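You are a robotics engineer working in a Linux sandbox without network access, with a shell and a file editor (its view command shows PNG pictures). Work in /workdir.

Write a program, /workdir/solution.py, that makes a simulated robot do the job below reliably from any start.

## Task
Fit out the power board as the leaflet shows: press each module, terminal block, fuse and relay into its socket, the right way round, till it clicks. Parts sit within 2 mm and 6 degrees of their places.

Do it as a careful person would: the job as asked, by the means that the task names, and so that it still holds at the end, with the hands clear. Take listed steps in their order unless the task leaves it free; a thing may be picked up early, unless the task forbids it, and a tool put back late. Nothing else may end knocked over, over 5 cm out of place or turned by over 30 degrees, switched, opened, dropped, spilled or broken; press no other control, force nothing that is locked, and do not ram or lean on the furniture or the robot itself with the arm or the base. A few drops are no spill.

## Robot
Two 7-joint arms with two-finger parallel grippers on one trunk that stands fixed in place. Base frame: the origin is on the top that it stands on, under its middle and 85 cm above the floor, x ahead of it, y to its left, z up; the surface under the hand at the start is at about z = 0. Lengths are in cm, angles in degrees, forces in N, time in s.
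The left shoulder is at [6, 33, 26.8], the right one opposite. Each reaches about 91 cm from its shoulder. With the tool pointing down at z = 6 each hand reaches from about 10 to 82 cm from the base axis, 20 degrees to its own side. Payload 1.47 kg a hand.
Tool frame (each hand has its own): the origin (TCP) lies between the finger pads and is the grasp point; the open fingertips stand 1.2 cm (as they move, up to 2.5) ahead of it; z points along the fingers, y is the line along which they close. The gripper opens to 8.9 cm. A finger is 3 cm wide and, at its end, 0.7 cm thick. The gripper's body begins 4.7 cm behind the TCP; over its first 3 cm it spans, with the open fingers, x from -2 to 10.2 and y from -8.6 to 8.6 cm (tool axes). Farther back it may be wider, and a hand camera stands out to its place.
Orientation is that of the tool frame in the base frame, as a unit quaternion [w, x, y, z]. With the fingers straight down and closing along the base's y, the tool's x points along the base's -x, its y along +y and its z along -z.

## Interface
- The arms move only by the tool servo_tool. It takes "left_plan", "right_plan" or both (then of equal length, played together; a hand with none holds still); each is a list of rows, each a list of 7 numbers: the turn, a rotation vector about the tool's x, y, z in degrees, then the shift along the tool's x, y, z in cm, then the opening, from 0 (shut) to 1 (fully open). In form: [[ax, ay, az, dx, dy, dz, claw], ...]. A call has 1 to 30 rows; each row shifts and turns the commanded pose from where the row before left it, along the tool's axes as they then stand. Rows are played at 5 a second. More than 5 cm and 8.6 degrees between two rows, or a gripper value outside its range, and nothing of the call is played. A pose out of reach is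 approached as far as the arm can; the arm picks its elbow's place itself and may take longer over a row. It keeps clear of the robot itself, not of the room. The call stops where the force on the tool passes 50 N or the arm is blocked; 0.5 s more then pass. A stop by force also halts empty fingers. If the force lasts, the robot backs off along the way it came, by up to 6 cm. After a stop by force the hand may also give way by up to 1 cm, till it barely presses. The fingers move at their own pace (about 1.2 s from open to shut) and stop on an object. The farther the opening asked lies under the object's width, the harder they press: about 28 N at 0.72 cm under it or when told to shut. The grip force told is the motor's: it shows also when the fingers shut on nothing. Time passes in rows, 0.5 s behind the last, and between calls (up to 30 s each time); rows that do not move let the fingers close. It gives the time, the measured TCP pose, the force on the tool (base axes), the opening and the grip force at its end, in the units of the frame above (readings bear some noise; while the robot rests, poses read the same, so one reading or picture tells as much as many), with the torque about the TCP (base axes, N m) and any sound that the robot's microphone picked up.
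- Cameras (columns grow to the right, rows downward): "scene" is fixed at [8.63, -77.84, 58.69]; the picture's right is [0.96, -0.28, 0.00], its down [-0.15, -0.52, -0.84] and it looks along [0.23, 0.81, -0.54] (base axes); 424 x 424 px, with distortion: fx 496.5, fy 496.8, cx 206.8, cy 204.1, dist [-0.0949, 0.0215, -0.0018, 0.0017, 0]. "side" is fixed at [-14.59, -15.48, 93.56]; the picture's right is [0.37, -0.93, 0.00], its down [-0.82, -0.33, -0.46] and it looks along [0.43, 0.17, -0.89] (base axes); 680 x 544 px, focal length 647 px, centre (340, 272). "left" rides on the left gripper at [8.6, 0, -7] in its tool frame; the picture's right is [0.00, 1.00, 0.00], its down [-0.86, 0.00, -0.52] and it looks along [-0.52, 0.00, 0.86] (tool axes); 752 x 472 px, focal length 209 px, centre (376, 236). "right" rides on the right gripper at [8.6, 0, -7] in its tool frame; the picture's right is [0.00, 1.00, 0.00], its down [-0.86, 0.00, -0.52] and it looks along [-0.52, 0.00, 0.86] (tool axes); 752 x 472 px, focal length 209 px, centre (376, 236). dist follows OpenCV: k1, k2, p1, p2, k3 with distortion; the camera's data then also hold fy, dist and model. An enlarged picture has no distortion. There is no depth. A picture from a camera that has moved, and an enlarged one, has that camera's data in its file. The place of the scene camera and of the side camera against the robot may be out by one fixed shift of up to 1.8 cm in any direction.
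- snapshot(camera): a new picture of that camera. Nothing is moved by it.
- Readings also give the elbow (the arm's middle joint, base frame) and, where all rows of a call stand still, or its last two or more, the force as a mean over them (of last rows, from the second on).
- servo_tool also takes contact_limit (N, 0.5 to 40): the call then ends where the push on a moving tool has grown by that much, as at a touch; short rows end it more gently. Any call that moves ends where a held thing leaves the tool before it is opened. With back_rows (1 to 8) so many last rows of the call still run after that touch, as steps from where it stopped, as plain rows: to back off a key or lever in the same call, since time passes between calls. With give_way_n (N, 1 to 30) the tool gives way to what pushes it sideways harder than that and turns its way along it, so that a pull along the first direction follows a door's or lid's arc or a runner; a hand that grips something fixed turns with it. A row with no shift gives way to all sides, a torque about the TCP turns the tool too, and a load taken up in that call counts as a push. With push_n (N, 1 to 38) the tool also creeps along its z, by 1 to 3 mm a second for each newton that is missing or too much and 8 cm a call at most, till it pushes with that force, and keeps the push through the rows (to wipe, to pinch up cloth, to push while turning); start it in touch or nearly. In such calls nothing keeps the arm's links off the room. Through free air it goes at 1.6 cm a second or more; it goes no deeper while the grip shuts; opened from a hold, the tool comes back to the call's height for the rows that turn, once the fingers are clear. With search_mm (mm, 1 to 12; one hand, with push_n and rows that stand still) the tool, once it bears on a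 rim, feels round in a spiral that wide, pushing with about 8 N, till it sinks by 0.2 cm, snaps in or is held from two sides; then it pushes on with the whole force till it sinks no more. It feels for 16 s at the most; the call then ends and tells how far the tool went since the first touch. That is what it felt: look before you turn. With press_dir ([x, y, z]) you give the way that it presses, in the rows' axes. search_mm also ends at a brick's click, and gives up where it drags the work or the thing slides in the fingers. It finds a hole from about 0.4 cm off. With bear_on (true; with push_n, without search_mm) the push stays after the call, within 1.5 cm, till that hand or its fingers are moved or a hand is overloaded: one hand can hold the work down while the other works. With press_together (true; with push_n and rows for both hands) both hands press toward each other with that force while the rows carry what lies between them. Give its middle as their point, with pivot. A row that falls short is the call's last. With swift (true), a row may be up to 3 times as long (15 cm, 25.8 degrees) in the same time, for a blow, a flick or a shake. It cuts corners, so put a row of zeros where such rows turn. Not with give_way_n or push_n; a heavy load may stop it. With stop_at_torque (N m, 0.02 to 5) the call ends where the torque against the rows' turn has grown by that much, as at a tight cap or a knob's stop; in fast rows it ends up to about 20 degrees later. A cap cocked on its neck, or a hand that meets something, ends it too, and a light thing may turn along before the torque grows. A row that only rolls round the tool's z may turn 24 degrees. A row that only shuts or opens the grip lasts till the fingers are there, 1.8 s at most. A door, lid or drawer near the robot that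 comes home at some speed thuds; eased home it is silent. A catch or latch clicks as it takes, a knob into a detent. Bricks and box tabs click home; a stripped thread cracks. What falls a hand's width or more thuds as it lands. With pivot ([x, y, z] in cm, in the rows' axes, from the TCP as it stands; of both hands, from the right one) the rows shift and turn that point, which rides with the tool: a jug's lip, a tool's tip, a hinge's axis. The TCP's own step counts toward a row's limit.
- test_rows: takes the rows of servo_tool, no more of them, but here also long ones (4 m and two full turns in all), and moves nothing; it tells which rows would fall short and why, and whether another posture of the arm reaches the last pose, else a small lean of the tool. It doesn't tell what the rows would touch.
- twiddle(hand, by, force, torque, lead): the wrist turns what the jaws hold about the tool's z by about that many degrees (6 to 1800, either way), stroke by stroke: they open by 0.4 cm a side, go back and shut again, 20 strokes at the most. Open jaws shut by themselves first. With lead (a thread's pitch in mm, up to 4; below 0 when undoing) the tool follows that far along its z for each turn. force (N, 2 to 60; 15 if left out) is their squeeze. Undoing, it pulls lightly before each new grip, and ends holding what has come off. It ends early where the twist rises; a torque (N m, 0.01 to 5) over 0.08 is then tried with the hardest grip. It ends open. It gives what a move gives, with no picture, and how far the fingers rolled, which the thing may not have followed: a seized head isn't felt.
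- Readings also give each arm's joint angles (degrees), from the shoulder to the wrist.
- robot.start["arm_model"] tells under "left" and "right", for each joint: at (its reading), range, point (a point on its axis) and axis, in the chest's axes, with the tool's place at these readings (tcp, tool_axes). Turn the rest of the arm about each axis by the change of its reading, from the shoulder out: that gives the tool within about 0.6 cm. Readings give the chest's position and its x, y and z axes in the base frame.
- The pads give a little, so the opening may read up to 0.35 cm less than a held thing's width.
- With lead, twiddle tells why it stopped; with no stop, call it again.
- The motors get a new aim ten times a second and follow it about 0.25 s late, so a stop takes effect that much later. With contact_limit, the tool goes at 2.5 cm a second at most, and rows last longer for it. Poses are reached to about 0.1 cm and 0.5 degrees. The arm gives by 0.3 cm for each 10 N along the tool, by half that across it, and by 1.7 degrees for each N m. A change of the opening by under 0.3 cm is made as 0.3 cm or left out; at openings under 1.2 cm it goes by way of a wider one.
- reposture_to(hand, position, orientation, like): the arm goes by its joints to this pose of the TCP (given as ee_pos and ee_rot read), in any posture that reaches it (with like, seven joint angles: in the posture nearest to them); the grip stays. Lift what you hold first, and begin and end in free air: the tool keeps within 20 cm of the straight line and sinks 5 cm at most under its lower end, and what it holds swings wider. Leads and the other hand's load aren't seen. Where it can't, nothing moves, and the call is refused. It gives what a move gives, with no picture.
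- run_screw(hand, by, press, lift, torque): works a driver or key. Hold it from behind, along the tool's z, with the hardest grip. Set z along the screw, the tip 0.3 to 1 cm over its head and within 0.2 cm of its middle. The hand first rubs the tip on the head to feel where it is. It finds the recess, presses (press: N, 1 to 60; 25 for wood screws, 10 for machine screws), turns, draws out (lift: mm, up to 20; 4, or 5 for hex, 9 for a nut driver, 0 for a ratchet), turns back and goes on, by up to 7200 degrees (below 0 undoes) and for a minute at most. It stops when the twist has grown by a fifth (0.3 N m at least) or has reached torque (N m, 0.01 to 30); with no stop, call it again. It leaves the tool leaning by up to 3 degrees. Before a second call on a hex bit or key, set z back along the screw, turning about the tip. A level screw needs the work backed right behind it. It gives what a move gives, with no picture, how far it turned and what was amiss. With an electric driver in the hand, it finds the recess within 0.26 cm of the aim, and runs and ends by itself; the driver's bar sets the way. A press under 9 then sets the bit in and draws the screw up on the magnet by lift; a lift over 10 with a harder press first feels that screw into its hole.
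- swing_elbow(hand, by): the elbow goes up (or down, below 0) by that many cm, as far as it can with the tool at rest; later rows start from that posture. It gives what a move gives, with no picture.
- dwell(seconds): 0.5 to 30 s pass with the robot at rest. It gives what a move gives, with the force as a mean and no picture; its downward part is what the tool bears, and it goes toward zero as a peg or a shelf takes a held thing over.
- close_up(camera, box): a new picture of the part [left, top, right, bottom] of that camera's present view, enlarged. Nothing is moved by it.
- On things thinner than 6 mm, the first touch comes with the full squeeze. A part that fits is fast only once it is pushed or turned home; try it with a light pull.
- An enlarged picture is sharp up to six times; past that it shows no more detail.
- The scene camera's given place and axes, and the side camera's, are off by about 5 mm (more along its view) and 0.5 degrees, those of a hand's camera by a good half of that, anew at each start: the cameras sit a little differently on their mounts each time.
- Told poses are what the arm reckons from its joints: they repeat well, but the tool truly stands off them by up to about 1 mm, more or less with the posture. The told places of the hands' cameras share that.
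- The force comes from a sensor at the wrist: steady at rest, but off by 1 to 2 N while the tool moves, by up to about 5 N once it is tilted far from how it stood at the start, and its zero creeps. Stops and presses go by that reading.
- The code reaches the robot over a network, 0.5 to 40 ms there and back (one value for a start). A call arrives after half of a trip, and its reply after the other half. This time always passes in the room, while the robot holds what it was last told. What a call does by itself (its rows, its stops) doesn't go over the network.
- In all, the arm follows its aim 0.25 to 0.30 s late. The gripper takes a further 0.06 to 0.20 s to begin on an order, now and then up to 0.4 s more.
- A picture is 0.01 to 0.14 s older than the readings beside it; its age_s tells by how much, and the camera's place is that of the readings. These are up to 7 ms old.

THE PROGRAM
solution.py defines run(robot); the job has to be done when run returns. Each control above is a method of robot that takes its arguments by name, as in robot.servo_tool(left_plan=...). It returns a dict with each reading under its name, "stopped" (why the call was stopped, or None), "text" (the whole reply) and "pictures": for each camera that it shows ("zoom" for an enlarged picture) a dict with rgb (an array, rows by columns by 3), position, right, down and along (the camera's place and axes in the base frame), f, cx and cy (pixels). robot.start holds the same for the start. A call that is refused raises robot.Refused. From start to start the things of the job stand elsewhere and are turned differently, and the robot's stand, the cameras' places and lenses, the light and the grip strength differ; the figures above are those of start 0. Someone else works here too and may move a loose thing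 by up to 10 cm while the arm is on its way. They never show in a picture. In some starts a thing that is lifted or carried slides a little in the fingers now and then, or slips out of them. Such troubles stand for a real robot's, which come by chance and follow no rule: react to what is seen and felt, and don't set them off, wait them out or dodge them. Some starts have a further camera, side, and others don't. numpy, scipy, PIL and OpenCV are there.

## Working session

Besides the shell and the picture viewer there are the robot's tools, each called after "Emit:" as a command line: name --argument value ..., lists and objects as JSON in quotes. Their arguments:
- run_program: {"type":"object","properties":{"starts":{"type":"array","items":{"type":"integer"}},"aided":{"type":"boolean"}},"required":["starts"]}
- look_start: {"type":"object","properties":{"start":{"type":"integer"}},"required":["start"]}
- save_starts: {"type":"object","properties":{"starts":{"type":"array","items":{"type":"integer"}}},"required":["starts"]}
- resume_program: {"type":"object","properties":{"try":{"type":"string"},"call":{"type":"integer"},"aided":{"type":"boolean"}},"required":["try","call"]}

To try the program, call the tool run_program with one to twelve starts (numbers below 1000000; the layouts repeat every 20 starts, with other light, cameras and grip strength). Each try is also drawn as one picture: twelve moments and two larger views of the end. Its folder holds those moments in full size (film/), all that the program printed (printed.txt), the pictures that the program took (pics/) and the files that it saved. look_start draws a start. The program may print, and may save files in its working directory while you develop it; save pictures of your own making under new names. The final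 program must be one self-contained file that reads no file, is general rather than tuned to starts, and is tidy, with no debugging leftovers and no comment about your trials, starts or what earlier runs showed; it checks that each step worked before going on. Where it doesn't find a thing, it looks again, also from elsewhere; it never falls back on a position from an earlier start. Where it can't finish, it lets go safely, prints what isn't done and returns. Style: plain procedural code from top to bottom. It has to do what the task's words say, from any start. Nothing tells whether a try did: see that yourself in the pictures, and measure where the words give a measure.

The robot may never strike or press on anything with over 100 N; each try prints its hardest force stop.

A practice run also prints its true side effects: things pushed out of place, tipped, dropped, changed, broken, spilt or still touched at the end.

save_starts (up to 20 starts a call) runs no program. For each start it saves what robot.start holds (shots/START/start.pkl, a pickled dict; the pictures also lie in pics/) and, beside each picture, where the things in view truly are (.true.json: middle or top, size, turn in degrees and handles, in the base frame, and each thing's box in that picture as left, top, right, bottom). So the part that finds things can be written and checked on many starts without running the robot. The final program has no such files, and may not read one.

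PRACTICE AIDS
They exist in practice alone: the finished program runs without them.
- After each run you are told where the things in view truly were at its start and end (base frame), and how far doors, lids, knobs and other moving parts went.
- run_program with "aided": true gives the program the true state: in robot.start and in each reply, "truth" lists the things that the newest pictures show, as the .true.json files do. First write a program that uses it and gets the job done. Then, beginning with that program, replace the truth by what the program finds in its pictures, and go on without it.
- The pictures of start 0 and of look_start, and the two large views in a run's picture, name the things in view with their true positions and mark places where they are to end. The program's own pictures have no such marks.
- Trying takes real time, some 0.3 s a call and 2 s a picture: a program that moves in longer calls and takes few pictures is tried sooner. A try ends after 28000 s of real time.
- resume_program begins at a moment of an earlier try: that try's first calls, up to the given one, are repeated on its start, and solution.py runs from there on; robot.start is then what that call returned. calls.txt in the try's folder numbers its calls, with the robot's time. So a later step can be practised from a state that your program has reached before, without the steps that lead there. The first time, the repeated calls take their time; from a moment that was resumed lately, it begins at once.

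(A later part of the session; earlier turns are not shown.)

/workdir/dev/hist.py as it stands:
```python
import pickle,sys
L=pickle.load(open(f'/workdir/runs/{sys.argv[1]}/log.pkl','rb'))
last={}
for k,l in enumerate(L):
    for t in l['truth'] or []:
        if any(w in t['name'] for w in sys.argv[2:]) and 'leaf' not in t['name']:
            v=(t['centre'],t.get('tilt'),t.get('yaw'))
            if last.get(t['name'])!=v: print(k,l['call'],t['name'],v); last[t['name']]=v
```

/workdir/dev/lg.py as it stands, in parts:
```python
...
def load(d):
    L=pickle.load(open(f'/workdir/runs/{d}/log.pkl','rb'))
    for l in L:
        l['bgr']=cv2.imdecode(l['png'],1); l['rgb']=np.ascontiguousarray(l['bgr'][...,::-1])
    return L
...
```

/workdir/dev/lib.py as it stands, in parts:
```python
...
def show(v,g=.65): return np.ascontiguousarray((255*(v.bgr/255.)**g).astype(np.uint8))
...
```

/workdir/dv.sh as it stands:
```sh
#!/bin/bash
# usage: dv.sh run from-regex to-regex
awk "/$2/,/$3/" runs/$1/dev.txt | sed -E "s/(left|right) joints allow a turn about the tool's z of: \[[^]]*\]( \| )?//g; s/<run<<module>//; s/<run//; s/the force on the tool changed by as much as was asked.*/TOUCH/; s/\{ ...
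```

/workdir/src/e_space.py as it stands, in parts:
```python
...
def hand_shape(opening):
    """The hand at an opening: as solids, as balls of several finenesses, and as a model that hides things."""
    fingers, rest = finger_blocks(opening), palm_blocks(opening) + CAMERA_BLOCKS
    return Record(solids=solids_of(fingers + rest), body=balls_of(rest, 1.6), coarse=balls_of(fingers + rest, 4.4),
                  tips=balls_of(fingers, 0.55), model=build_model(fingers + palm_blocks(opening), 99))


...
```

```bash
cd /workdir && cat src/i_find.py && sed -n 1,169p src/e_space.py
```

```text
# ---------------------------------------- finding the parts

LOOK_ALIKES = {"black": ("hole",), "yellow": ("gold",)}


def patches(cell, view, paint):
    """Places where a picture from above shows a patch of this paint that is no part of the board or the bench."""
    image = cv2.resize(view.image, None, fx=1 / 3, fy=1 / 3, interpolation=cv2.INTER_AREA)
    origin = view.eye[:3, 3]
    sight = rays(view, 3 * np.stack(np.meshgrid(*map(np.arange, image.shape[1::-1])), -1) + 1)
    scale = view.f / 3 / origin[2]
    known = np.full(image.shape[:2], -1)
    for model, T in board_covers(cell):
        box = first_hit(model, carry(inverse(T), origin), sight.reshape(-1, 3) @ T[:3, :3])[0].reshape(known.shape)
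        known = np.where(box >= 0, model.paint[box], known)
    own = np.isin(known, [PAINT_INDEX[name] for name in (paint, *LOOK_ALIKES.get(paint, ()))])
    level = np.log(image.mean(-1) + 6)
    ring = [np.array([[1, 0, 3.2 * scale * np.cos(a)], [0, 1, 3.2 * scale * np.sin(a)]])
            for a in np.arange(12) * np.pi / 6]
    around = np.sort([cv2.warpAffine(cv2.blur(level, (5, 5)), way, level.shape[::-1], borderMode=cv2.BORDER_REPLICATE)
                      for way in ring], axis=0)
    if paint == "black":
        evidence = np.clip(around[4] - level - 0.2, 0, 2) ** 2 * (np.linalg.norm(chroma(image), axis=-1) < 0.3)
    else:
        evidence = np.clip(paint_evidence(image)[PAINT_INDEX[paint]] + 0.3, 0, 1)
    if paint == "green":
        evidence[(cv2.dilate((known >= 0).astype(np.uint8), np.ones((7, 7))) > 0) & (level < around[6] + 0.25)] = 0
    evidence[cv2.dilate(own.astype(np.uint8), np.ones((5, 5))) > 0] = 0
    smooth = cv2.GaussianBlur(evidence.astype(np.float32), (0, 0), (1.0 if paint == "black" else 0.6) * scale)
    rows, columns = np.nonzero((smooth == cv2.dilate(smooth, np.ones((int(2.5 * scale) | 1,) * 2))) & (smooth > 0.07))
    found = []
    for row, column in sorted(zip(rows, columns), key=lambda place: -smooth[place]):
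        way = sight[row, column] / sight[row, column, 2]
        place = origin + way * (1.5 - origin[2])
        place = origin + way * (ground(cell, place[None])[0] + (2.0 if paint == "black" else 0.7) - origin[2])
        line = np.c_[origin + way * (np.arange(3.5, 20)[:, None] - origin[2]), np.zeros(17)]
        in_plain_sight = gaps(line, np.concatenate([cell.bench, cell.stand])).min() > 0
        if place[0] > -4 and in_plain_sight and not hidden(view, place[None] + [0, 0, 0.5])[0]:
            found.append(place)
    return found[:5]


def middle_of(thing):
    return carry(thing.pose, thing.kind.middle)


def bench_view(cell, arm, target, half):
    """A picture in which the mat and the foam count as hiding what is behind them."""
    view = look(cell, arm, target, half)
    view.blockers.append((COVER, cell.site))
    return view


def wanted(cell, kind):
    """How many parts of a kind are still to be fitted."""
    return sum(part.kind is kind and not part.fitted for part in cell.parts)


def rank(cell, thing):
    """The board is full of things that look like parts, so what seems to lie on it comes last."""
    return thing.score * (0.4 if on_board(cell, middle_of(thing)) else 1)


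def scan(cell, y, yaw, kind_on_board=None):
    """Looks down on the strip of the bench about y and notes the loose parts there."""
    arm = cell.arms[int(y > 0)]
    park(cell, arm.other)
    upright = turn(z=arm.side * yaw) @ DOWN @ turn(y=8)
    poses = [shift(x, y, 35) @ upright @ shift(*-arm.mount[:3, 3]) for x in (13 + yaw / 20, 16, 19, 23)]
    if not visit(cell, arm, poses, worst=8):
        return
    settle(cell)
    found = [thing for thing in cell.loose if abs(middle_of(thing)[1] - y) > 12]
    for x in (10, cell.board[0, 3] + 2):
        view = bench_view(cell, arm, (x, y, 0), 11.5 if yaw % 180 == 0 else 15)
        for kind in KINDS:
            for place in patches(cell, view, kind.paint) if wanted(cell, kind) else ():
                if kind is kind_on_board or not on_board(cell, place):
                    found.append(pose_in(cell, kind, [view], place, 1.6 if kind is RELAY else 0.9))
    cell.loose = []
    for thing in sorted(found, key=lambda thing: -rank(cell, thing)):
        room = [np.linalg.norm((middle_of(thing) - middle_of(other))[:2])
                - 0.7 * max(thing.kind.radius, other.kind.radius) for other in cell.loose]
        if thing.score > thing.kind.sure / 4 and min(room, default=1) > 0:
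            cell.loose.append(thing)


def next_viewpoint(cell, target, sights, slant):
    """Takes a camera to where it sees target from a new side. Returns its arm, or None."""
    options = []
    for arm, bearing in itertools.product(cell.arms, range(0, 360, 30)):
        sight = (turn(z=bearing) @ turn(y=-slant))[:3, :3] @ [0, 0, -1]
        line = np.c_[target - sight * np.arange(4.0, 20)[:, None], np.zeros(16)]
        novelty = min([np.degrees(np.arccos(min(sight @ other, 1))) for other in sights], default=60)
        if novelty > 25 and gaps(line, np.concatenate([cell.bench, cell.stand])).min() > 1:
            poses = viewing_poses(arm, target, bearing, slant, 20)
            costs = [effort(arm, postures_for(arm, T), reading(cell, arm, "joint angles")).min(initial=99)
                     for T in poses]
            options.append((min(costs) - 0.08 * min(novelty, 55) + 2 * (not parked(cell, arm.other)), arm, poses))
    for _, arm, poses in sorted(options, key=lambda option: option[0])[:8]:
        park(cell, arm.other)
        if visit(cell, arm, poses, worst=8, gap=TRAVEL_GAP):
            settle(cell)
            return arm
    return None


def at_rest(cell, kind, T):
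    """The pose with the small errors taken out that would have the part tilt on level ground, or float over it."""
    faces = kind.rests_on @ T[:3, :3].T
    tilt = np.degrees(np.cross(faces[faces[:, 2].argmin()], [0, 0, -1]))
    middle = shift(*carry(T, kind.middle))
    for guess in ([middle @ turn(*tilt) @ inverse(middle) @ T] if faces[:, 2].min() < -0.997 else []) + [T]:
        corners = carry(guess, kind.corners)
        afloat = corners[:, 2] - ground(cell, corners)
        if abs(afloat.min()) < 0.2 and (guess is T or (afloat < afloat.min() + 0.02).sum() > 2):
            return shift(z=-afloat.min()) @ guess
    return T


def inspect(cell, thing):
    """Looks at a loose part from several sides till it is plain what it is and how it lies. Returns that, or None."""
    cell.loose = [other for other in cell.loose if other is not thing]
    target, views, best = middle_of(thing), [], None
    for slant in (35, 35, 50, 55, 50):
        arm = next_viewpoint(cell, target, [unit(target - view.eye[:3, 3]) for view in views], slant)
        if arm is None:
            continue
        views.append(bench_view(cell, arm, target, thing.kind.radius + 1.8))
        views[-1].blockers += board_covers(cell)
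        if len(views) > 1:
            kinds = [kind for kind in KINDS if kind.paint == thing.kind.paint and wanted(cell, kind)]
            best = max((pose_in(cell, kind, views, target, 0.9) for kind in kinds), key=lambda found: found.score)
            if best.merit < 0.1 or best.merit > 0.2 and best.lead > 2:
                break
    if best is None or best.merit < 0.2:
        return None
    best.pose, best.score = at_rest(cell, best.kind, best.pose), best.score / len(views)
    cell.loose.append(best)
    return best


def find(cell, part, afresh):
    """Finds a loose part of the right kind, looking first where it was last seen. Returns it with its pose, or None."""
    kind, middle = part.kind, cell.board[1, 3]
    strips = sorted(middle + np.array([-30, -11, 11, 30]), key=lambda strip: abs(strip - part.last_seen))
    plan = [(part.last_seen, 0, kind if abs(part.last_seen - middle) < 10 else None)]
    plan += [(strip, 0, None) for strip in strips if abs(strip - part.last_seen) > 4] + [(middle, 0, kind)]
    plan += [(middle + offset, 90, kind) for offset in (0, -20, 20, -40, 40, -58)]
    tried = []
    for strip in plan if afresh else [None] + plan:
        if strip:
            scan(cell, *strip)
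        for thing in sorted([thing for thing in cell.loose if thing.kind.paint == kind.paint],
                            key=lambda thing: (thing.kind is not kind, -rank(cell, thing)))[:3]:
            doubtful = thing.kind is not kind or thing.score < kind.sure
            untried = all(np.linalg.norm(middle_of(thing) - place) > 1.5 for place in tried)
            if untried and not (doubtful and strip in [None] + plan[:4]):
                tried += [middle_of(thing)] if strip else []
                found = inspect(cell, thing)
                if found and found.kind is kind:
                    part.last_seen = middle_of(found)[1]
                    return found
    return None


# ---------------------------------------- what must not be bumped

TABLE, MAT_TOP, FOAM_TOP = -2.08, -1.18, -0.18
WIDEST = 8.89
LOOSE_PARTS_HEIGHT = 4.8
DRAWN_BACK = 32

# What loose parts lie on, and what can hide them: table, mat and fuse foam, in the frame of the board's site.
GROUND = build_model([block(150, 150, (-9, TABLE), "bench", edges=False),
                      block(9.1, 25, (-9, MAT_TOP), "bench", edges=False),
                      block(about(-4.8, 0.3), about(17.8, 6.3), (-9, FOAM_TOP - 0.65), "bench")], 3)
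COVER = build_model([block(9.0, 24.9, (-9, MAT_TOP - 0.15), "bench"),
                     block(about(-4.8, 0.75), about(17.8, 6.25), (-9, FOAM_TOP - 0.05), "bench")], 9)


def balls_of(blocks, spacing):
    """Balls (x, y, z, radius) spread over the surfaces of rounded boxes."""
    balls = []
    for row in solids_of(blocks):
        counts = np.ceil(2 * row[12:15] / spacing).astype(int) + 1
        grid = np.array(list(itertools.product(*(np.linspace(-1, 1, n) for n in counts))))
        grid = grid[abs(grid).max(1) == 1]
        balls.append(np.c_[row[9:12] + grid * row[12:15], np.full(len(grid), row[15])])
    return np.concatenate(balls)


def as_solids(balls):
    return np.c_[np.tile(np.eye(3).ravel(), (len(balls), 1)), balls[:, :3], np.zeros((len(balls), 3)), balls[:, 3]]


def moved(T, balls):
    """Balls that are given in the frame T, in the frame that T is given in."""
    return np.c_[carry(T, balls[:, :3]), balls[:, 3]]


def gaps(balls, solids, within=4.0):
    """How far each ball is from the nearest solid, as long as that is less than within."""
    def distances(points, some):
        axes = some[:, :9].reshape(-1, 3, 3)
        local = (points @ axes.transpose(1, 0, 2).reshape(3, -1)).reshape(len(points), -1, 3)
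        out = abs(local - np.einsum("nj,njk->nk", some[:, 9:12], axes)) - some[:, 12:15]
        x, y, z = np.maximum(out, 0).transpose(2, 0, 1)
        inside = np.minimum(np.maximum(np.maximum(out[..., 0], out[..., 1]), out[..., 2]), 0)
        return np.sqrt(x * x + y * y + z * z) + inside - some[:, 15]

    flat = balls.reshape(-1, 4)
    middle = (flat[:, :3].min(0) + flat[:, :3].max(0)) / 2
    spread = (np.linalg.norm(flat[:, :3] - middle, axis=1) + flat[:, 3]).max()
    near = solids[distances(middle[None], solids)[0] < spread + within]
    if not len(near):
        return np.full(balls.shape[:-1], within)
    return np.minimum(distances(flat[:, :3], near).min(1) - flat[:, 3], within).reshape(balls.shape[:-1])


def fingertip(opening):
    """How far the fingertips stand ahead of the tool's origin."""
    return np.sqrt(5.5 ** 2 - (opening / 2 - 0.9) ** 2) - 2.97


def finger_blocks(opening):
    """The two fingers in the tool's frame."""
    tip, blocks = fingertip(opening), []
    for side in (1, -1):
        inner = side * opening / 2
        blocks += [block(1.6, (inner, inner + side * 0.72), (tip - 4.3, tip), "black"),
                   block(0.9, (inner + side * 0.5, inner + side * 1.4), (tip - 4.3, tip - 0.65), "black")]
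    return blocks


def palm_blocks(opening):
    """The gripper's body and the fingers' links in the tool's frame."""
    tip = fingertip(opening)
    blocks = [block(2.7, 5.2, (-8, -4.4), "white", 1.0), block(3.6, 5.3, (-15, -7), "white", 1.5),
              block((-5.3, -3), 1.8, (-15, -8.3), "black")]
    for side in (1, -1):
        inner = side * opening / 2
        blocks += [block(1.55, (inner, inner + side * 2.2), (tip - 7.2, tip - 3.7), "black", 0.4),
                   block(1.2, (inner + side, inner + side * 4.9), (-8, tip - 5.3), "black", 0.6)]
    return blocks


CAMERA_BLOCKS = [block((6.3, 10.2), 2.3, (-10.7, -6.7), "black", 0.5), block((3, 7.5), 1.0, (-13.5, -9), "black", 1.0)]
LINK_BALLS = np.array([  # link, place in its frame, radius
    (0, 0, 0, -22, 5), (0, 0, 0, -16, 5), (0, 0, 0, -10, 5), (0, 0, 0, -5, 5.5), (0, 0, 0, 0, 6),
    (1, 0, 6.5, 0, 6), (1, 0, 5, 8, 5.5), (1, 0, 1, 15, 5),
    (2, -4, 0, -9, 5), (2, 0, 3, 0, 5.5),
    (3, 0, -4, 0, 5.5), (3, -4, -3, 6, 5), (3, -7.75, 0, 12, 4.5), (3, -7.75, 0, 19, 4.5),
    (4, 0, -3, -9, 4.5), (4, 0, -6, -4, 4.3), (4, 0, -6, 0, 4.3),
    (5, 0, 1.5, 0, 4.3), (5, -4, 0, 0, 4.5), (5, -7.6, 0, 1, 4.5), (5, -7.6, 0, 6, 4.3),
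    (6, 0, 2, -11.5, 4), (6, 0, -2, -11.5, 4), (6, 0, 2.7, -6.5, 3), (6, 0, -2.7, -6.5, 3),
    (6, 8.3, 0, -8.7, 3), (6, -4, 0, -11, 2.5), (6, 0, 0, -0.5, 2.8)])
LINKS = LINK_BALLS[:, 0].astype(int)
MAY_MEET = (LINKS[:, None] - LINKS[None, :] >= 3) & ((LINKS[None, :] < 2) | (LINKS[:, None] == 6))


@functools.lru_cache(maxsize=None)
def hand_shape(opening):
    """The hand at an opening: as solids, as balls of several finenesses, and as a model that hides things."""
    fingers, rest = finger_blocks(opening), palm_blocks(opening) + CAMERA_BLOCKS
    return Record(solids=solids_of(fingers + rest), body=balls_of(rest, 1.6), coarse=balls_of(fingers + rest, 4.4),
                  tips=balls_of(fingers, 0.55), model=build_model(fingers + palm_blocks(opening), 99))


def arm_balls(arm, postures):
    """Balls that cover an arm's links, for each posture."""
    axes, origins = link_frames(arm, postures)
    mirror = np.array([1, arm.signs[0], 1])
    centres = np.stack([origins[link] + axes[link] @ (mirror * row[1:4]) for link, row in zip(LINKS, LINK_BALLS)], 1)
    return np.concatenate([centres, np.broadcast_to(LINK_BALLS[:, 4:], centres.shape[:2] + (1,))], -1)


def arm_solids(arm, posture, opening):
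    """An arm as an obstacle for the other one, with the berth that the robot itself wants between them."""
    links = as_solids(arm_balls(arm, posture)[0][LINKS < 6] + [0, 0, 0, 1.2])
    return np.concatenate([links, placed(tool_at(arm, posture), hand_shape(round(opening, 1)).solids)])


def arm_gaps(arm, postures, solids):
    """For each posture how far the arm stays from the solids and from itself."""
    balls = arm_balls(arm, postures)
    a, b = np.nonzero(MAY_MEET)
    own = np.linalg.norm(balls[:, a, :3] - balls[:, b, :3], axis=-1) - balls[:, a, 3] - balls[:, b, 3]
    return np.minimum(gaps(balls[:, (LINKS > 0) & (LINKS < 6)], solids).min(1), own.min(1))


def stand_solids(arms):
    """The post between the arms, and the flanges under them."""
    blocks = [block(4.7, 4.7, (-5, 14.7), bevel=4.7), block((-10, 8), 3.2, (10, 13.5))]
    post = solids_of([block(2.4, 2.4, (-3, 80), bevel=2.4)], shift(z=12) @ turn(y=-12))
    flanges = [solids_of([block(6.1, 2.6, (0, 1.2))], shift(*arm.shoulder[:2]) @ turn(z=angle))
               for arm in arms for angle in range(0, 180, 45)]
    columns = [solids_of([block(4.7, 4.7, (-5, 19), bevel=4.7)], shift(*arm.shoulder[:2])) for arm in arms]
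    return np.concatenate([solids_of(blocks), post] + flanges + columns)


def berth_solids(arms):
    """The room about the post and under the shoulders that the robot keeps its hands out of."""
    balls = [(x, 0, 6.15, 7.25) for x in (-1.75, 0, 1.75)] + [(x, 0, z, 6.5) for x in (-1, 1) for z in (11, 14, 17, 20)]
    under_shoulders = [np.add(balls, [*arm.shoulder[:2], 0, 0]) for arm in arms]
    return as_solids(np.concatenate([[(0, 0, 4.1, 5.6)]] + under_shoulders))


def unseen_bench_solids():
    """Until the board is found, all that the bench may hold: low things, the leaflet, and tall things behind."""
    return solids_of([block(150, 150, (-9, 15)), block((36, 150), 150, (-9, 22)),
                      block((DRAWN_BACK + 10, 150), 150, (-9, 120))])


def bench_solids(site, board):
    """All that is fixed on the bench.

    The table, mat, fuse foam, bench tools, drawers, shelf and leaflet are set up about the site. The board with its
    brackets and sockets may have been moved from there.
    """
    blocks = [block(150, 150, (TABLE - 9, TABLE)), block(9.1, 25, (TABLE - 9, MAT_TOP)),
              block(about(-4.8, 0.8), about(17.8, 6.3), (TABLE, FOAM_TOP)),
              block((-7, 4.5), (36, 42), (TABLE, 2.2)), block((-1.4, 3.6), (36.4, 42), (0, 4.1)),
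              block((-7, 4.5), (42, 51), (TABLE, 5)), block((-15, 50), (51, 100), (TABLE, 12)),
              block((29, 70), 150, (TABLE, 120)), block((19, 70), (35, 150), (TABLE, 120))]
    leaflet = solids_of([block((0, 15), (-21.5, 23.5), (0, 30.2))], site @ shift(10.3, 0, TABLE) @ turn(y=26))
    mounted = [block(6.0, 9.3, (TABLE, 0)), block(6.3, 9.65, (TABLE, -0.85)),
               block((-5.0, -3.6), (-7.4, -5.0), (0, 1.2))]
    for x, y in itertools.product((1, -1), repeat=2):
        mounted += [block((x * 4.5, x * 6.72), (y * 7.9, y * 10.07), (TABLE, -0.42)),
                    block((x * 5, x * 5.8), (y * 8.3, y * 9.1), (0, 0.25))]
    mounted += [b for b in board_blocks() if b.high[2] - b.low[2] > 0.5]
    return np.concatenate([solids_of(blocks, site), leaflet, solids_of(mounted, board)])
```

```bash
cd /workdir && python3 dev/hist.py 034_start123 'blue blade' 'red blade' 'yellow blade' | tail -32; python3 dev/hist.py 034_start123 'relay' | tail -12; ./dv.sh 034_start123 "LETGO blue" "neither hand" 170 | grep -vE "route|swing" | tail -22; cat dev/lib.py; cat dev/t_tuck.py
```

```text
193 796 red blade fuse ([29.7, 3.8, 10.5], 143, -90.0)
194 803 red blade fuse ([24.5, -20.0, 25.2], 111, 24.0)
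198 817 red blade fuse ([24.5, -20.1, 25.3], 111, 25.0)
199 825 red blade fuse ([22.2, 4.1, 9.9], 0, 90.0)
201 829 red blade fuse ([22.1, 4.0, 5.2], 0, 90.0)
203 846 red blade fuse ([22.1, 4.0, 3.3], 1, 90.0)
206 882 blue blade fuse ([6.7, 13.1, 0.2], 87, -39.0)
210 901 blue blade fuse ([6.7, 13.0, 7.6], 87, -40.0)
211 914 blue blade fuse ([25.8, -15.5, 12.6], 37, 9.0)
215 928 blue blade fuse ([25.8, -15.5, 12.7], 37, 9.0)
216 934 blue blade fuse ([22.2, 0.8, 9.7], 1, -90.0)
218 938 red blade fuse ([22.1, 4.0, 3.3], 0, 90.0)
218 938 blue blade fuse ([22.2, 0.8, 5.1], 1, -90.0)
220 946 blue blade fuse ([23.6, 0.8, 2.3], 87, -73.0)
340 1356 yellow blade fuse ([20.2, 26.6, 0.2], 87, -91.0)
344 1375 yellow blade fuse ([20.2, 26.6, 7.7], 87, -91.0)
345 1387 yellow blade fuse ([23.2, -19.4, 9.9], 50, 32.0)
350 1405 yellow blade fuse ([22.2, -2.4, 9.7], 0, -90.0)
352 1409 yellow blade fuse ([22.1, -2.4, 5.0], 0, -90.0)
354 1417 yellow blade fuse ([23.0, -2.3, 2.8], 120, -92.0)
374 1479 yellow blade fuse ([28.3, -2.6, 10.2], 120, -92.0)
375 1489 yellow blade fuse ([23.7, -20.1, 14.2], 39, 51.0)
378 1496 yellow blade fuse ([23.7, -20.2, 14.2], 39, 51.0)
379 1503 yellow blade fuse ([23.7, -20.1, 14.2], 40, 51.0)
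380 1507 yellow blade fuse ([22.1, -2.4, 9.8], 0, 90.0)
382 1511 blue blade fuse ([23.6, 0.8, 2.3], 87, -74.0)
382 1511 yellow blade fuse ([22.1, -2.3, 5.1], 0, 90.0)
384 1529 yellow blade fuse ([22.1, -2.4, 3.2], 0, 90.0)
396 1595 blue blade fuse ([23.6, 0.9, 2.3], 87, -74.0)
396 1595 yellow blade fuse ([22.1, -2.3, 3.2], 0, 90.0)
408 1653 red blade fuse ([22.1, 4.1, 3.3], 0, 90.0)
408 1653 blue blade fuse ([23.6, 0.9, 2.3], 87, -75.0)
666 2471 plug-in relay ([25.5, -1.6, 5.2], 0, -90.0)
666 2471 plug-in relay ([26.3, 3.6, 4.1], 0, -91.0)
667 2474 plug-in relay ([25.5, -1.6, 5.2], 0, -90.0)
667 2474 plug-in relay ([26.3, 3.6, 4.1], 0, -91.0)
668 2479 plug-in relay ([25.5, -1.6, 5.2], 0, -90.0)
668 2479 plug-in relay ([26.3, 3.6, 4.1], 0, -91.0)
669 2480 plug-in relay ([25.5, -1.6, 5.2], 0, -90.0)
669 2480 plug-in relay ([26.3, 3.6, 4.1], 0, -91.0)
670 2483 plug-in relay ([25.5, -1.6, 5.2], 0, -90.0)
670 2483 plug-in relay ([26.3, 3.6, 4.1], 0, -91.0)
671 2487 plug-in relay ([25.5, -1.6, 5.2], 0, -90.0)
671 2487 plug-in relay ([26.3, 3.6, 4.1], 0, -91.0)
 pose_in plug-in relay [248] [30.1 18.19 1.62] tilt 5 score 10.0 merit 0.35 lead 0.7
 pose_in plug-in relay [249] [ 12.42 -33.79 2.18] tilt 64 score 3.9 merit 0.01 lead 1.1
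 pose_in plug-in relay [250] [ 47.42 -40.65 2.06] tilt 171 score 2.1 merit 0.12 lead 0.2
 pose_in plug-in relay [250] [ 12.83 -33.52 2.02] tilt 15 score 3.5 merit -0.00 lead 0.2
 pose_in plug-in relay [250] [ 13.91 -32.08 1. ] tilt 99 score 5.6 merit 0.20 lead 5.1
 pose_in plug-in relay [251] [12.22 34.87 1.67] tilt 66 score 5.3 merit 0.05 lead 1.2
 pose_in plug-in relay [252] [43.86 29.5 2.08] tilt 11 score 3.1 merit 0.21 lead 0.2
 pose_in plug-in relay [252] [12.25 35.19 1.82] tilt 71 score 3.8 merit -0.05 lead 0.1
 pose_in plug-in relay [253] [ 8.53 -55.63 0.94] tilt 90 score 3.5 merit -0.03 lead 0.0
 pose_in plug-in relay [254] [ 8.05 -55.29 0.95] tilt 92 score 3.1 merit -0.05 lead 0.3
 pose_in yellow blade fuse [255] [17.54 24.22 0.02] tilt 77 score 5.0 merit 0.28 lead 0.1
 pose_in yellow blade fuse [256] [17.51 24.22 -0.07] tilt 95 score 5.2 merit 0.28 lead 0.5
 pose_in plug-in relay [256] [29.95 18.28 2.26] tilt 3 score 12.3 merit 0.47 lead 1.4
 pose_in plug-in relay [256] [27.73 10.51 2.95] tilt 1 score 10.9 merit 0.38 lead 1.0
 pose_in plug-in relay [256] [26.62 20.17 3.08] tilt 38 score 2.7 merit 0.12 lead 0.2
 pose_in blue blade fuse [257, 258] [23.64 0.83 2.42] tilt 87 score 9.7 merit 0.31 lead 4.3
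PLAN plan_direct none 0.8s
PLAN plan_handover none 0.9s
PLAN plan_pinch none 5.7s
PLAN plan_drag none 0.0s
PLAN plan_pinch none 5.6s
SETBACK bring_out<fit_once<fit_part neither hand can get at the blue blade fuse
import sys,glob
for _f in sorted(glob.glob(__import__('os').environ.get('SRC','/workdir/src')+'/[a-y]_*.py')): exec(compile(open(_f).read(),_f,'exec'))
np.set_printoptions(precision=3,suppress=True,linewidth=200)
def mkview(l,C=None,M=None):
    if C is None: C,M=l['position'],np.array([l['right'],l['down'],l['along']])
    M=Rotation.from_matrix(M).as_matrix()
    return Record(image=cv2.GaussianBlur(l['rgb'].astype(np.float32),(0,0),0.8),eye=pose(M.T,C),f=l['f'],centre=np.array([l['cx'],l['cy']])-0.5,blockers=[])
def draw(view,items,gamma=0.7,r=1,up=1):
    im=np.ascontiguousarray((255*(np.clip(view.image,0,255)/255)**gamma).astype(np.uint8)[...,::-1])
    if up!=1: im=cv2.resize(im,None,fx=up,fy=up,interpolation=cv2.INTER_CUBIC)
    for model,T in items:
        for p in outline(model,T,view).pixel: cv2.circle(im,tuple((((p+.5)*up-.5)*16).round().astype(int)),16*r,(255,0,255) ,-1,cv2.LINE_AA,4)
    return im
def crop(im,view,X,r,size=None,up=1):
    p,d=project(view,np.array([X],float));r=int(r*view.f/d[0]*up)
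    M=np.float32([[1,0,r-p[0,0]*up],[0,1,r-p[0,1]*up]]);o=cv2.warpAffine(im,M,(2*r,2*r))
    return cv2.resize(o,(size,size),interpolation=cv2.INTER_AREA) if size else o
def load2(run):
    import pickle
    L=pickle.load(open(f'/workdir/runs/{run}/log.pkl','rb')); V=[]
    for k,l in enumerate(L):
        bgr=cv2.imdecode(l['png'],1)
        V.append(Record(**{**l,'bgr':bgr,'number':k},image=cv2.GaussianBlur(bgr[...,::-1].astype(np.float32),(0,0),0.8)/l['white'].astype(np.float32),blockers=[(hand_shape(round(l['opening'],1)).model,l['tool'])],shadowless=False))
    return V
def show(v,g=.65): return np.ascontiguousarray((255*(v.bgr/255.)**g).astype(np.uint8))
def wires(im,v,solids,col=(0,255,0)):
    for r in solids:
        T=pose(r[:9].reshape(3,3),r[9:12]); h=r[12:15]+r[15]
        c=np.array(list(itertools.product(*zip(-h,h))),float)
        for i in range(8):
            for j in (1,2,4):
                if not i&j:
                    p,d=project(v,carry(T,np.linspace(c[i],c[i|j],30)))
                    for k in range(29):
                        if min(d[k],d[k+1])>2 and abs(p[k:k+2]).max()<5000: cv2.line(im,tuple(p[k].round().astype(int)),tuple(p[k+1].round().astype(int)),col,1,cv2.LINE_AA)
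def load3(run):
    """old logs, recalibrated with the joint-zero model"""
    import pickle,os
    V=load2(run)
    if not hasattr(V[0],'bias'): return V
    cell=set_up(Record(start=pickle.load(open('/workdir/shots/0/start.pkl','rb')))); cell.board=V[-1].board
    for v in V: v.tool=shift(*v.bias)@v.tool
    f=f'/tmp/cal_{run}.pkl'
    if not os.path.exists(f):
        g=globals(); keep=g['board_sightings']
        g['board_sightings']=lambda cell,arm:[(v,fit_pose(BOARD,cell.board,[v],(1,1,1,2,2,2),(.8,.6,.5,.4,.3,.2,.12,.06,.03))[0]) for v in [v for v in V if v.tag=='calib' and v.hand==arm.name][1:]]
        calibrate(cell); g['board_sightings']=keep
        pickle.dump((cell.board,{a.name:(a.mount,a.zero) for a in cell.arms}),open(f,'wb'))
    B,S=pickle.load(open(f,'rb'))
    for v in V:
        arm=cell.arms[v.hand=='left']; v.tool=true_tool(arm,v.tool,v.joints,S[v.hand][1]); v.eye=v.tool@S[v.hand][0]; v.board=B; v.blockers=[(v.blockers[0][0],v.tool)]
    return V
from lib import *
import pickle,time
V=load2('026_start101'); cell=set_up(Record(start=pickle.load(open('/workdir/shots/0/start.pkl','rb')))); B=V[-1].board; place_board(cell,B,B)
for p in cell.parts[:4]: p.fitted=True
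K=FUSES['red']
sets=[v.number for v in V if v.caller.startswith('inspect') and v.tag=='red blade fuse' and np.linalg.norm(v.target[:2]-[29.7,6.6])<1.5]
print(sets)
for v in V: v.blockers=v.blockers+[(COVER,B),(BOARD,B)]+fitted_covers(cell,B)
groups={}
for n in sets: groups.setdefault(tuple(V[n].target),[]).append(n)
for t,g in groups.items():
    for k in range(2,len(g)+1):
        r=pose_in(cell,K,[V[n] for n in g[:k]],np.array(t),0.9)
        print(np.round(t,1),g[:k],middle_of(r),'z axis',r.pose[:3,2].round(2),'score %.1f merit %.2f lead %.1f'%(r.score,r.merit,r.lead))
```

```bash
cd /workdir && ./dv.sh 034_start123 "===== plug-in relay t 2423" "did not go home" 170 | grep -vE "route|swing|pose_in" | tail -42; python3 dev/hist.py 034_start123 'relay' | awk '$2>1590 && $2<1700' | grep -v "26.3, 3.6" | head; sed -n 130,244p src/h_search.py
```

```text
 track track<seen_in_hand v [400] sup 0.30 d(tool) [ 0. -0.04 -0.01] [-0.26 -0.36 -0.04]
 track track<seen_in_hand v [401] sup 0.12 d(tool) [0.02 0.02 0.29] [-0.05 17.44 -0.32]
 board_nearby v 402 [-0.03 0.04 0.03] [ 0. 0. -0.05]
#1618 t2454.8 put_in<fit_once<fit_part r cl5 [27.01 -1.33 8.8 ] F [ 0. -1.8 1. ] w 2.81 g 27.9 
 track track<seen_in_hand v [403] sup 0.09 d(tool) [-0.02 0.01 -0. ] [0. 1.08 0.04]
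 board_nearby v 404 [-0.01 0.03 0.04] [-0.01 0.01 -0. ]
#1622 t2457.1 try_socket<put_in<fit_once r cl4 [27.09 -1.33 7.82] F [ 0. -1.6 1.1] w 2.81 g 28.0 
#1623 t2458.7 try_socket<put_in<fit_once r cl3 [27.05 -1.27 7.39] F [ 0. -1.6 2. ] w 2.81 g 27.8 
 LETGO plug-in relay -0.15
#1624 t2459.7 set_fingers<release<try_socket r [27.03 -1.38 7.38] F [ 0. -1.6 1.2] w 4.0 g 0.0 
#1625 t2460.8 put_in<fit_once<fit_part r [27.05 -1.32 10.37] F [ 0. -1.8 1.1] w 4.0 g 0.2 
#1626 t2461.6 set_fingers<put_in<fit_once r [27.05 -1.32 10.34] F [ 0. -1.7 1.2] w 4.0 g 0.1 
 board_nearby v 405 [0. 0.02 0.02] [-0.01 0.01 -0.08]
 track track<standing_in_socket v [406] sup -0.10 d(tool) [ 0.01 -0.01 0.01] [-0.44 -0.15 0.29]
 track track<standing_in_socket v [406] sup 0.16 d(tool) [-0.11 -0. -0.32] [-0.17 -0.56 0.14]
 STANDING (array([-0.01, -0. , 1.11]), array([-0.2 , 0.56, -0.07]))
#1631 t2465.0 press_from_above<see_home<fit_once r [27.02 -1.35 14.35] F [ 0.1 -1.6 1.4] w 4.0 g 0.2 
#1632 t2466.3 set_fingers<press_from_above<see_home r [27.02 -1.34 14.36] F [ 0.1 -1.8 1.2] w 0.0 g 22.7 
 board_nearby v 407 [-0.04 0.03 0.04] [-0. 0. -0.13]
#1636 t2471.2 press_from_above<see_home<fit_once r cl4 [26.33 -1.28 9.98] F [ 0. -1.8 1.4] w 0.0 g 22.5 
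#1637 t2473.7 press_from_above<see_home<fit_once r cl3 [26.36 -1.22 9.45] F [ 0.2 -1.8 2. ] w 0.0 g 22.1 stopped in row 10 (right hand): TOUCH
#1638 t2474.5 press<press_from_above<see_home r [26.37 -1.27 9.45] F [-0.1 -0.7 3.8] w 0.0 g 22.1 
#1639 t2475.3 press<press_from_above<see_home r [26.38 -1.24 9.44] F [-1.3 -3. 9. ] w 0.0 g 21.8 
#1640 t2476.1 press<press_from_above<see_home r [26.38 -1.23 9.44] F [-0.2 -4.5 11.2] w 0.0 g 21.9 
#1641 t2476.9 press<press_from_above<see_home r [26.38 -1.24 9.44] F [-1.2 -4.5 15. ] w 0.0 g 22.0 
#1642 t2477.7 press<press_from_above<see_home r [26.39 -1.23 9.44] F [-1.6 -5.3 17.4] w 0.0 g 22.6 
#1643 t2478.4 press<press_from_above<see_home r [26.39 -1.23 9.44] F [-2.8 -5.4 21.2] w 0.0 g 22.3 
#1644 t2479.2 press<press_from_above<see_home r [26.37 -1.25 9.43] F [-1.6 -4.6 22.1] w 0.0 g 22.3 
#1645 t2480.0 press<press_from_above<see_home r [26.38 -1.24 9.43] F [-2.4 -6.2 26.5] w 0.0 g 21.9 
#1646 t2480.8 press<press_from_above<see_home r [26.38 -1.25 9.43] F [-3. -5.2 28.1] w 0.0 g 22.3 
#1647 t2481.6 press<press_from_above<see_home r [26.37 -1.26 9.43] F [-1.8 -4.9 31.2] w 0.0 g 21.5 
#1648 t2482.4 press<press_from_above<see_home r [26.37 -1.26 9.43] F [-1.6 -2.8 30.3] w 0.0 g 22.8 
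#1649 t2483.2 press<press_from_above<see_home r [26.37 -1.26 9.43] F [-2.8 -4.8 34.8] w 0.0 g 22.0 
#1650 t2484.7 press_from_above<see_home<fit_once r [26.27 -1.25 12.42] F [ 0.2 -1.6 1.1] w 0.0 g 22.9 
#1651 t2486.1 set_fingers<press_from_above<see_home r [26.37 -1.22 12.42] F [ 0.2 -1.6 1.1] w 3.48 g 0.0 
 PRESSED FROM ABOVE False
 board_nearby v 408 [0.02 0.04 0.04] [-0.01 -0. -0.12]
 track track<standing_in_socket v [409] sup -0.10 d(tool) [-0. 0.02 -0.07] [3.83 2.05 0.31]
 track track<standing_in_socket v [409] sup -0.02 d(tool) [-0.03 0.02 -0.5 ] [2.58 2.03 1.91]
 STANDING None
#1656 t2489.6 see_home<fit_once<fit_part r [26.35 -1.27 16.87] F [ 0.2 -1.6 1.3] w 3.48 g 0.1 
SETBACK see_home<fit_once<fit_part the plug-in relay did not go home
396 1595 plug-in relay ([29.8, 18.2, 2.7], 0, 108.0)
397 1598 plug-in relay ([29.8, 18.2, 2.7], 0, 108.0)
398 1602 plug-in relay ([29.8, 18.2, 2.7], 0, 108.0)
399 1605 plug-in relay ([29.8, 18.2, 2.7], 0, 108.0)
400 1612 plug-in relay ([29.8, 18.1, 10.2], 0, 108.0)
401 1616 plug-in relay ([26.3, -1.4, 10.6], 0, -90.0)
402 1617 plug-in relay ([26.3, -1.4, 10.6], 0, -90.0)
403 1620 plug-in relay ([26.4, -1.3, 6.7], 17, -90.0)
404 1621 plug-in relay ([26.4, -1.3, 6.7], 17, -90.0)
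405 1628 plug-in relay ([25.7, -1.4, 5.2], 0, -90.0)
    """How well a view bears out a pose: in all, by the edges alone, and the length of those edges."""
    rows = shown_rows(kind, lens, T)
    gains, edges = match(lens, 2, rows[None], T[None, :3, :3], T[None, :3, 3])[0], rows[:, 3:6].any(1)
    return gains.sum(), gains[edges].sum(), rows[edges, 7].sum()


def on_board(cell, points, margin=0.3):
    return (abs(carry(inverse(cell.board), points)[..., :2]) < np.add((5.9, 9.2), margin)).all(-1)


def ground(cell, points):
    """The height of whatever a loose part would lie on at these points."""
    above = carry(inverse(cell.site), points * [1, 1, 0] + [0, 0, 20])
    height = 20 - first_hit(GROUND, above, np.broadcast_to([0, 0, -1.0], above.shape))[1]
    return np.where(on_board(cell, points, 0), cell.board[2, 3], height)


def climb(cell, kind, lenses, turns, middles):
    """Improves many guesses side by side, dropping the poorer ones as the evidence gets sharper."""
    for sharpness, keep, angle, step in ((0, 400, 10, 0.2), (0, 250, 8, 0.15), (0, 150, 6, 0.12), (1, 100, 5, 0.09),
                                         (1, 60, 4, 0.07), (1, 40, 3, 0.05), (1, 40, 2, 0.03)):
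        best = np.argsort(-rough_scores(kind, lenses, sharpness, turns, middles))[:keep]
        shake = cell.random.normal(size=(len(best), 16, 6)) * (np.arange(16) > 0)[:, None]
        shake *= cell.random.uniform(0.3, 1.3, (len(best), 16, 1))
        twists = Rotation.from_rotvec(shake[..., :3].reshape(-1, 3) * angle, degrees=True).as_matrix()
        turns = twists @ turns[best].repeat(16, 0)
        middles = middles[best].repeat(16, 0) + shake[..., 3:].reshape(-1, 3) * step
        scores = rough_scores(kind, lenses, sharpness, turns, middles).reshape(-1, 16)
        best = (scores.argmax(1) + 16 * np.arange(len(scores)))[np.argsort(-scores.max(1))]
        turns, middles = turns[best], middles[best]
    return [pose(rot, middle - rot @ kind.middle) for rot, middle in zip(turns, middles)]


def alike(kind, A, B):
    """Whether two poses of a part come to the same."""
    distance, angle = apart(A @ shift(*kind.middle), B @ shift(*kind.middle))
    return distance < 0.4 and (angle < 20 or kind.either_way and apart(A @ turn(z=180), B)[1] < 20)


def distinct(kind, poses, count):
    """The first few of the poses that are not alike."""
    kept = []
    for T in poses:
        if len(kept) < count and not any(alike(kind, T, other) for other in kept):
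            kept.append(T)
    return kept


def aligned(kind, view, T):
    """The view shifted by the little that its arm's reading is off, so that it shows the part at T."""
    seen, _ = fit_pose(kind.model, T, [view], (0.03, 0.03, 0.03, 0, 0, 0), (0.12, 0.08, 0.05, 0.03))
    return Record(**{**vars(view), "eye": shift(*T[:3, 3] - seen[:3, 3]) @ view.eye})


def best_of(cell, kind, views, lenses, guesses):
    """Weighs the guesses, and the first one's look-alikes, against each other."""
    twins = [guesses[0] @ shift(*kind.body) @ pose(rot) @ shift(*-kind.body) for rot in SQUARE_TURNS]
    rivals = np.array(twins + guesses)
    turns, origins = rivals[:, :3, :3], rivals[:, :3, 3]
    rivals = distinct(kind, climb(cell, kind, lenses, turns, turns @ kind.middle + origins), 5)
    depth = 0.2 if len(views) > 1 else 0.03
    fits = []
    for T in rivals:
        if len(views) > 1 and not fits:
            views = [aligned(kind, view, T) for view in views]
            lenses = [evidence_about(view, carry(T, kind.middle)) for view in views]
        T = fit_pose(kind.model, T, views, (0.2, 0.2, depth, 6, 6, 6))[0]
        fits.append((*np.sum([exact_score(kind, lens, T) for lens in lenses], axis=0), T))
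    score, by_edges, length, best = max(fits, key=lambda fit: fit[0])
    second = max([other for other, _, _, T in fits if not alike(kind, T, best)], default=0)
    return Record(kind=kind, pose=best, score=score, lead=score - second,
                  merit=min(by_edges, score) / max(length, 4 * len(views)))


def pose_in(cell, kind, views, target, radius):
    """The likeliest pose of a part within radius of target, how well it fits, and its lead over other poses."""
    count = int(8000 + 8000 * radius ** 2)
    lying = np.concatenate([[np.eye(3)] * 12, SQUARE_TURNS])[cell.random.integers(36, size=count)]
    lying[::4] = Rotation.random(len(lying[::4]), random_state=cell.random).as_matrix()
    turns = about_z(cell.random.uniform(0, 360, count)) @ lying
    middles = target + cell.random.uniform(-radius, radius, (count, 3))
    middles[:, 2] = ground(cell, middles) - (turns[:, 2] @ (kind.corners - kind.middle).T).min(1)
    lenses = [allow_for_cover(evidence_about(view, target), middles[:, 2].min()) for view in views]
    return best_of(cell, kind, views, lenses, distinct(kind, climb(cell, kind, lenses, turns, middles), 3))


def track(cell, kind, views, T, spreads, axes=np.eye(3)):
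    """Finds a part again close to T, and tells how well the last view shows it there.

    Each of spreads is a way in which the part may have moved, the likeliest first: how far along the axes and how
    much about them. It counts as having stayed, or as having moved in the likelier way, unless another pose is
    clearly better.
    """
    frame, spreads, best = pose(axes, carry(T, kind.middle)), np.array(spreads, float), None
    lenses = [evidence_about(view, frame[:3, 3]) for view in views]
    terms = [(kind.model, view, lambda x: nudged(T, x, frame)) for view in views]
    for spread in [0 * spreads[0], *spreads]:
        x = np.zeros(6)
        for sharpness, narrowing in ((0, 1.3), (0, 0.7), (1, 0.5), (1, 0.25), (2, 0.12), (2, 0.06)) * int(spread.any()):
            tries = x + cell.random.normal(size=(500, 6)) * spread * narrowing * (np.arange(500) > 0)[:, None]
            turns = Rotation.from_rotvec(tries[:, 3:] @ axes.T, degrees=True).as_matrix() @ T[:3, :3]
            origins = frame[:3, 3] + tries[:, :3] @ axes.T - turns @ kind.middle
            scores = -0.06 * ((tries / (spread + 1e-9)) ** 2).sum(1)
            for lens in lenses:
                rows = shown_rows(kind, lens, nudged(T, x, frame))
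                scores += match(lens, sharpness, rows[None, rows[:, 3:6].any(1)], turns, origins).sum(1)
            x = tries[scores.argmax()]
        x, _ = fit_edges(terms, x, np.minimum(spreads.max(0), [0.03] * 3 + [1] * 3), (0.06, 0.04, 0.03, 0.015))
        found = nudged(T, x, frame)
        _, by_edges, length = np.array([exact_score(kind, lens, found) for lens in lenses]).T
        if best is None or by_edges.sum() > best[0] + 0.12 + 0.09 * abs(best[0]):
            best = by_edges.sum(), found, by_edges[-1] / max(length[-1], 2)
    return best[1:]
```

```bash
cd /workdir && cat dev/vw.py; python3 dev/vw.py 034_start123 400 401 401p 403 && ./dv.sh 034_start123 "===== plug-in relay t 2423" "did not go home" 170 | grep -vE "route|pose_in" | head -32 | tail -22
```

```text
# usage: vw.py run view... ; overlays of the last fit
import sys; exec(open('/workdir/dev/lib.py').read()); sys.path.insert(0,'/workdir/dev'); from mont import mont
V=load2(sys.argv[1]); K={k.name:k for k in KINDS}; ims=[]
for a in sys.argv[2:]:
    v=V[int(a.rstrip('rp'))]; im=show(v)
    if not a.endswith('r'):
        for name,T,T0 in v.fits[-1:]:
            for p in outline(K[name].model,T0 if a.endswith('p') else T,v).pixel: cv2.circle(im,tuple((p*16).round().astype(int)),16,(255,0,255),-1,cv2.LINE_AA,4)
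    cv2.putText(im,a+' '+v.caller[:40],(5,20),0,0.6,(0,255,255),2); ims.append(im)
mont(ims,2 if len(ims)<5 else 3,scale=0.85 if len(ims)<5 else 0.62)bash: 11465 Killed                     python3 dev/vw.py 034_start123 400 401 401p 403
```

View /tmp/m.png

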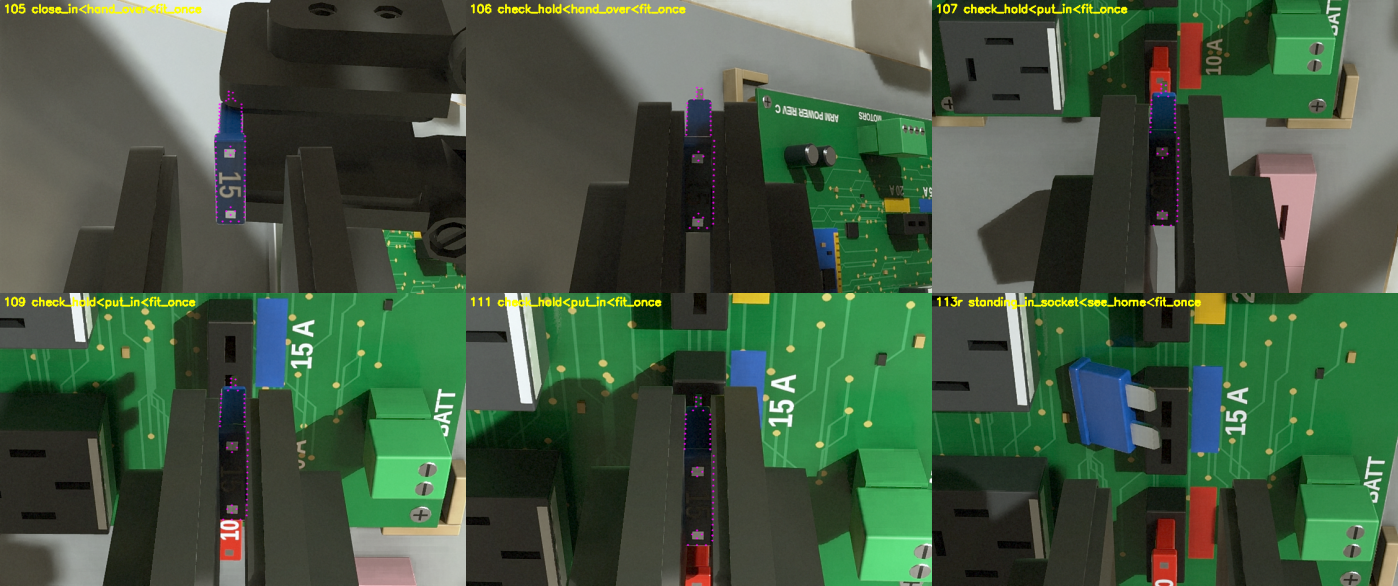

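```bash
cd /workdir && python3 - <<'EOF'
s=open('dev/lib.py').read()
a=s.index('def load2(run):'); b=s.index('def show(')
s=s[:a]+'''class LazyViews:
    def __init__(s,run):
        import pickle
        s.L=pickle.load(open(f'/workdir/runs/{run}/log.pkl','rb')); s.c={}
    def __len__(s): return len(s.L)
    def __getitem__(s,k):
        if k>=len(s.L): raise IndexError
        k%=len(s.L)
        if k not in s.c:
            if len(s.c)>60: s.c.pop(next(iter(s.c)))
            l=s.L[k]; bgr=cv2.imdecode(l['png'],1)
            s.c[k]=Record(**{**l,'bgr':bgr,'number':k},image=cv2.GaussianBlur(bgr[...,::-1].astype(np.float32),(0,0),0.8)/l['white'].astype(np.float32),blockers=[(hand_shape(round(l['opening'],1)).model,l['tool'])],shadowless=False)
        return s.c[k]
def load2(run): return LazyViews(run)
'''+s[b:]
open('dev/lib.py','w').write(s)
EOF
python3 dev/vw.py 034_start123 400 401 401p 403 && ./dv.sh 034_start123 "===== plug-in relay t 2423" "did not go home" 170 | grep -vE "route|pose_in" | head -22 | tail -12
```

```text
#1607 t2441.3 slide_over<grasp<pick_up r cl3 [29.89 18.23 4.85] F [ 0.1 -1.6 1.7] w 4.0 g 0.0 
#1608 t2442.7 set_fingers<grasp<pick_up r [29.88 18.23 4.86] F [-0.1 -1.4 1.8] w 2.81 g 27.4 
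#1609 t2443.7 pick_up<fit_once<fit_part r [29.88 18.21 6.07] F [ 0. -1.6 1.1] w 2.81 g 27.7 
#1610 t2444.9 pick_up<fit_once<fit_part r [29.85 18.14 12.37] F [ 0. -1.7 1. ] w 2.81 g 28.3 
 track track<seen_in_hand v [400] sup 0.30 d(tool) [ 0. -0.04 -0.01] [-0.26 -0.36 -0.04]
#1613 t2448.7 swing<travel<visit r [28.66 8.77 13.76] q [ 56 7 6 124 0 48 -38] 
#1614 t2451.3 swing<travel<visit r [26.3 -1.41 12.75] q [ 51 -10 6 145 2 44 56] 
 track track<seen_in_hand v [401] sup 0.12 d(tool) [0.02 0.02 0.29] [-0.05 17.44 -0.32]
 board_nearby v 402 [-0.03 0.04 0.03] [ 0. 0. -0.05]
#1618 t2454.8 put_in<fit_once<fit_part r cl5 [27.01 -1.33 8.8 ] F [ 0. -1.8 1. ] w 2.81 g 27.9 
 track track<seen_in_hand v [403] sup 0.09 d(tool) [-0.02 0.01 -0. ] [0. 1.08 0.04]
 board_nearby v 404 [-0.01 0.03 0.04] [-0.01 0.01 -0. ]
```

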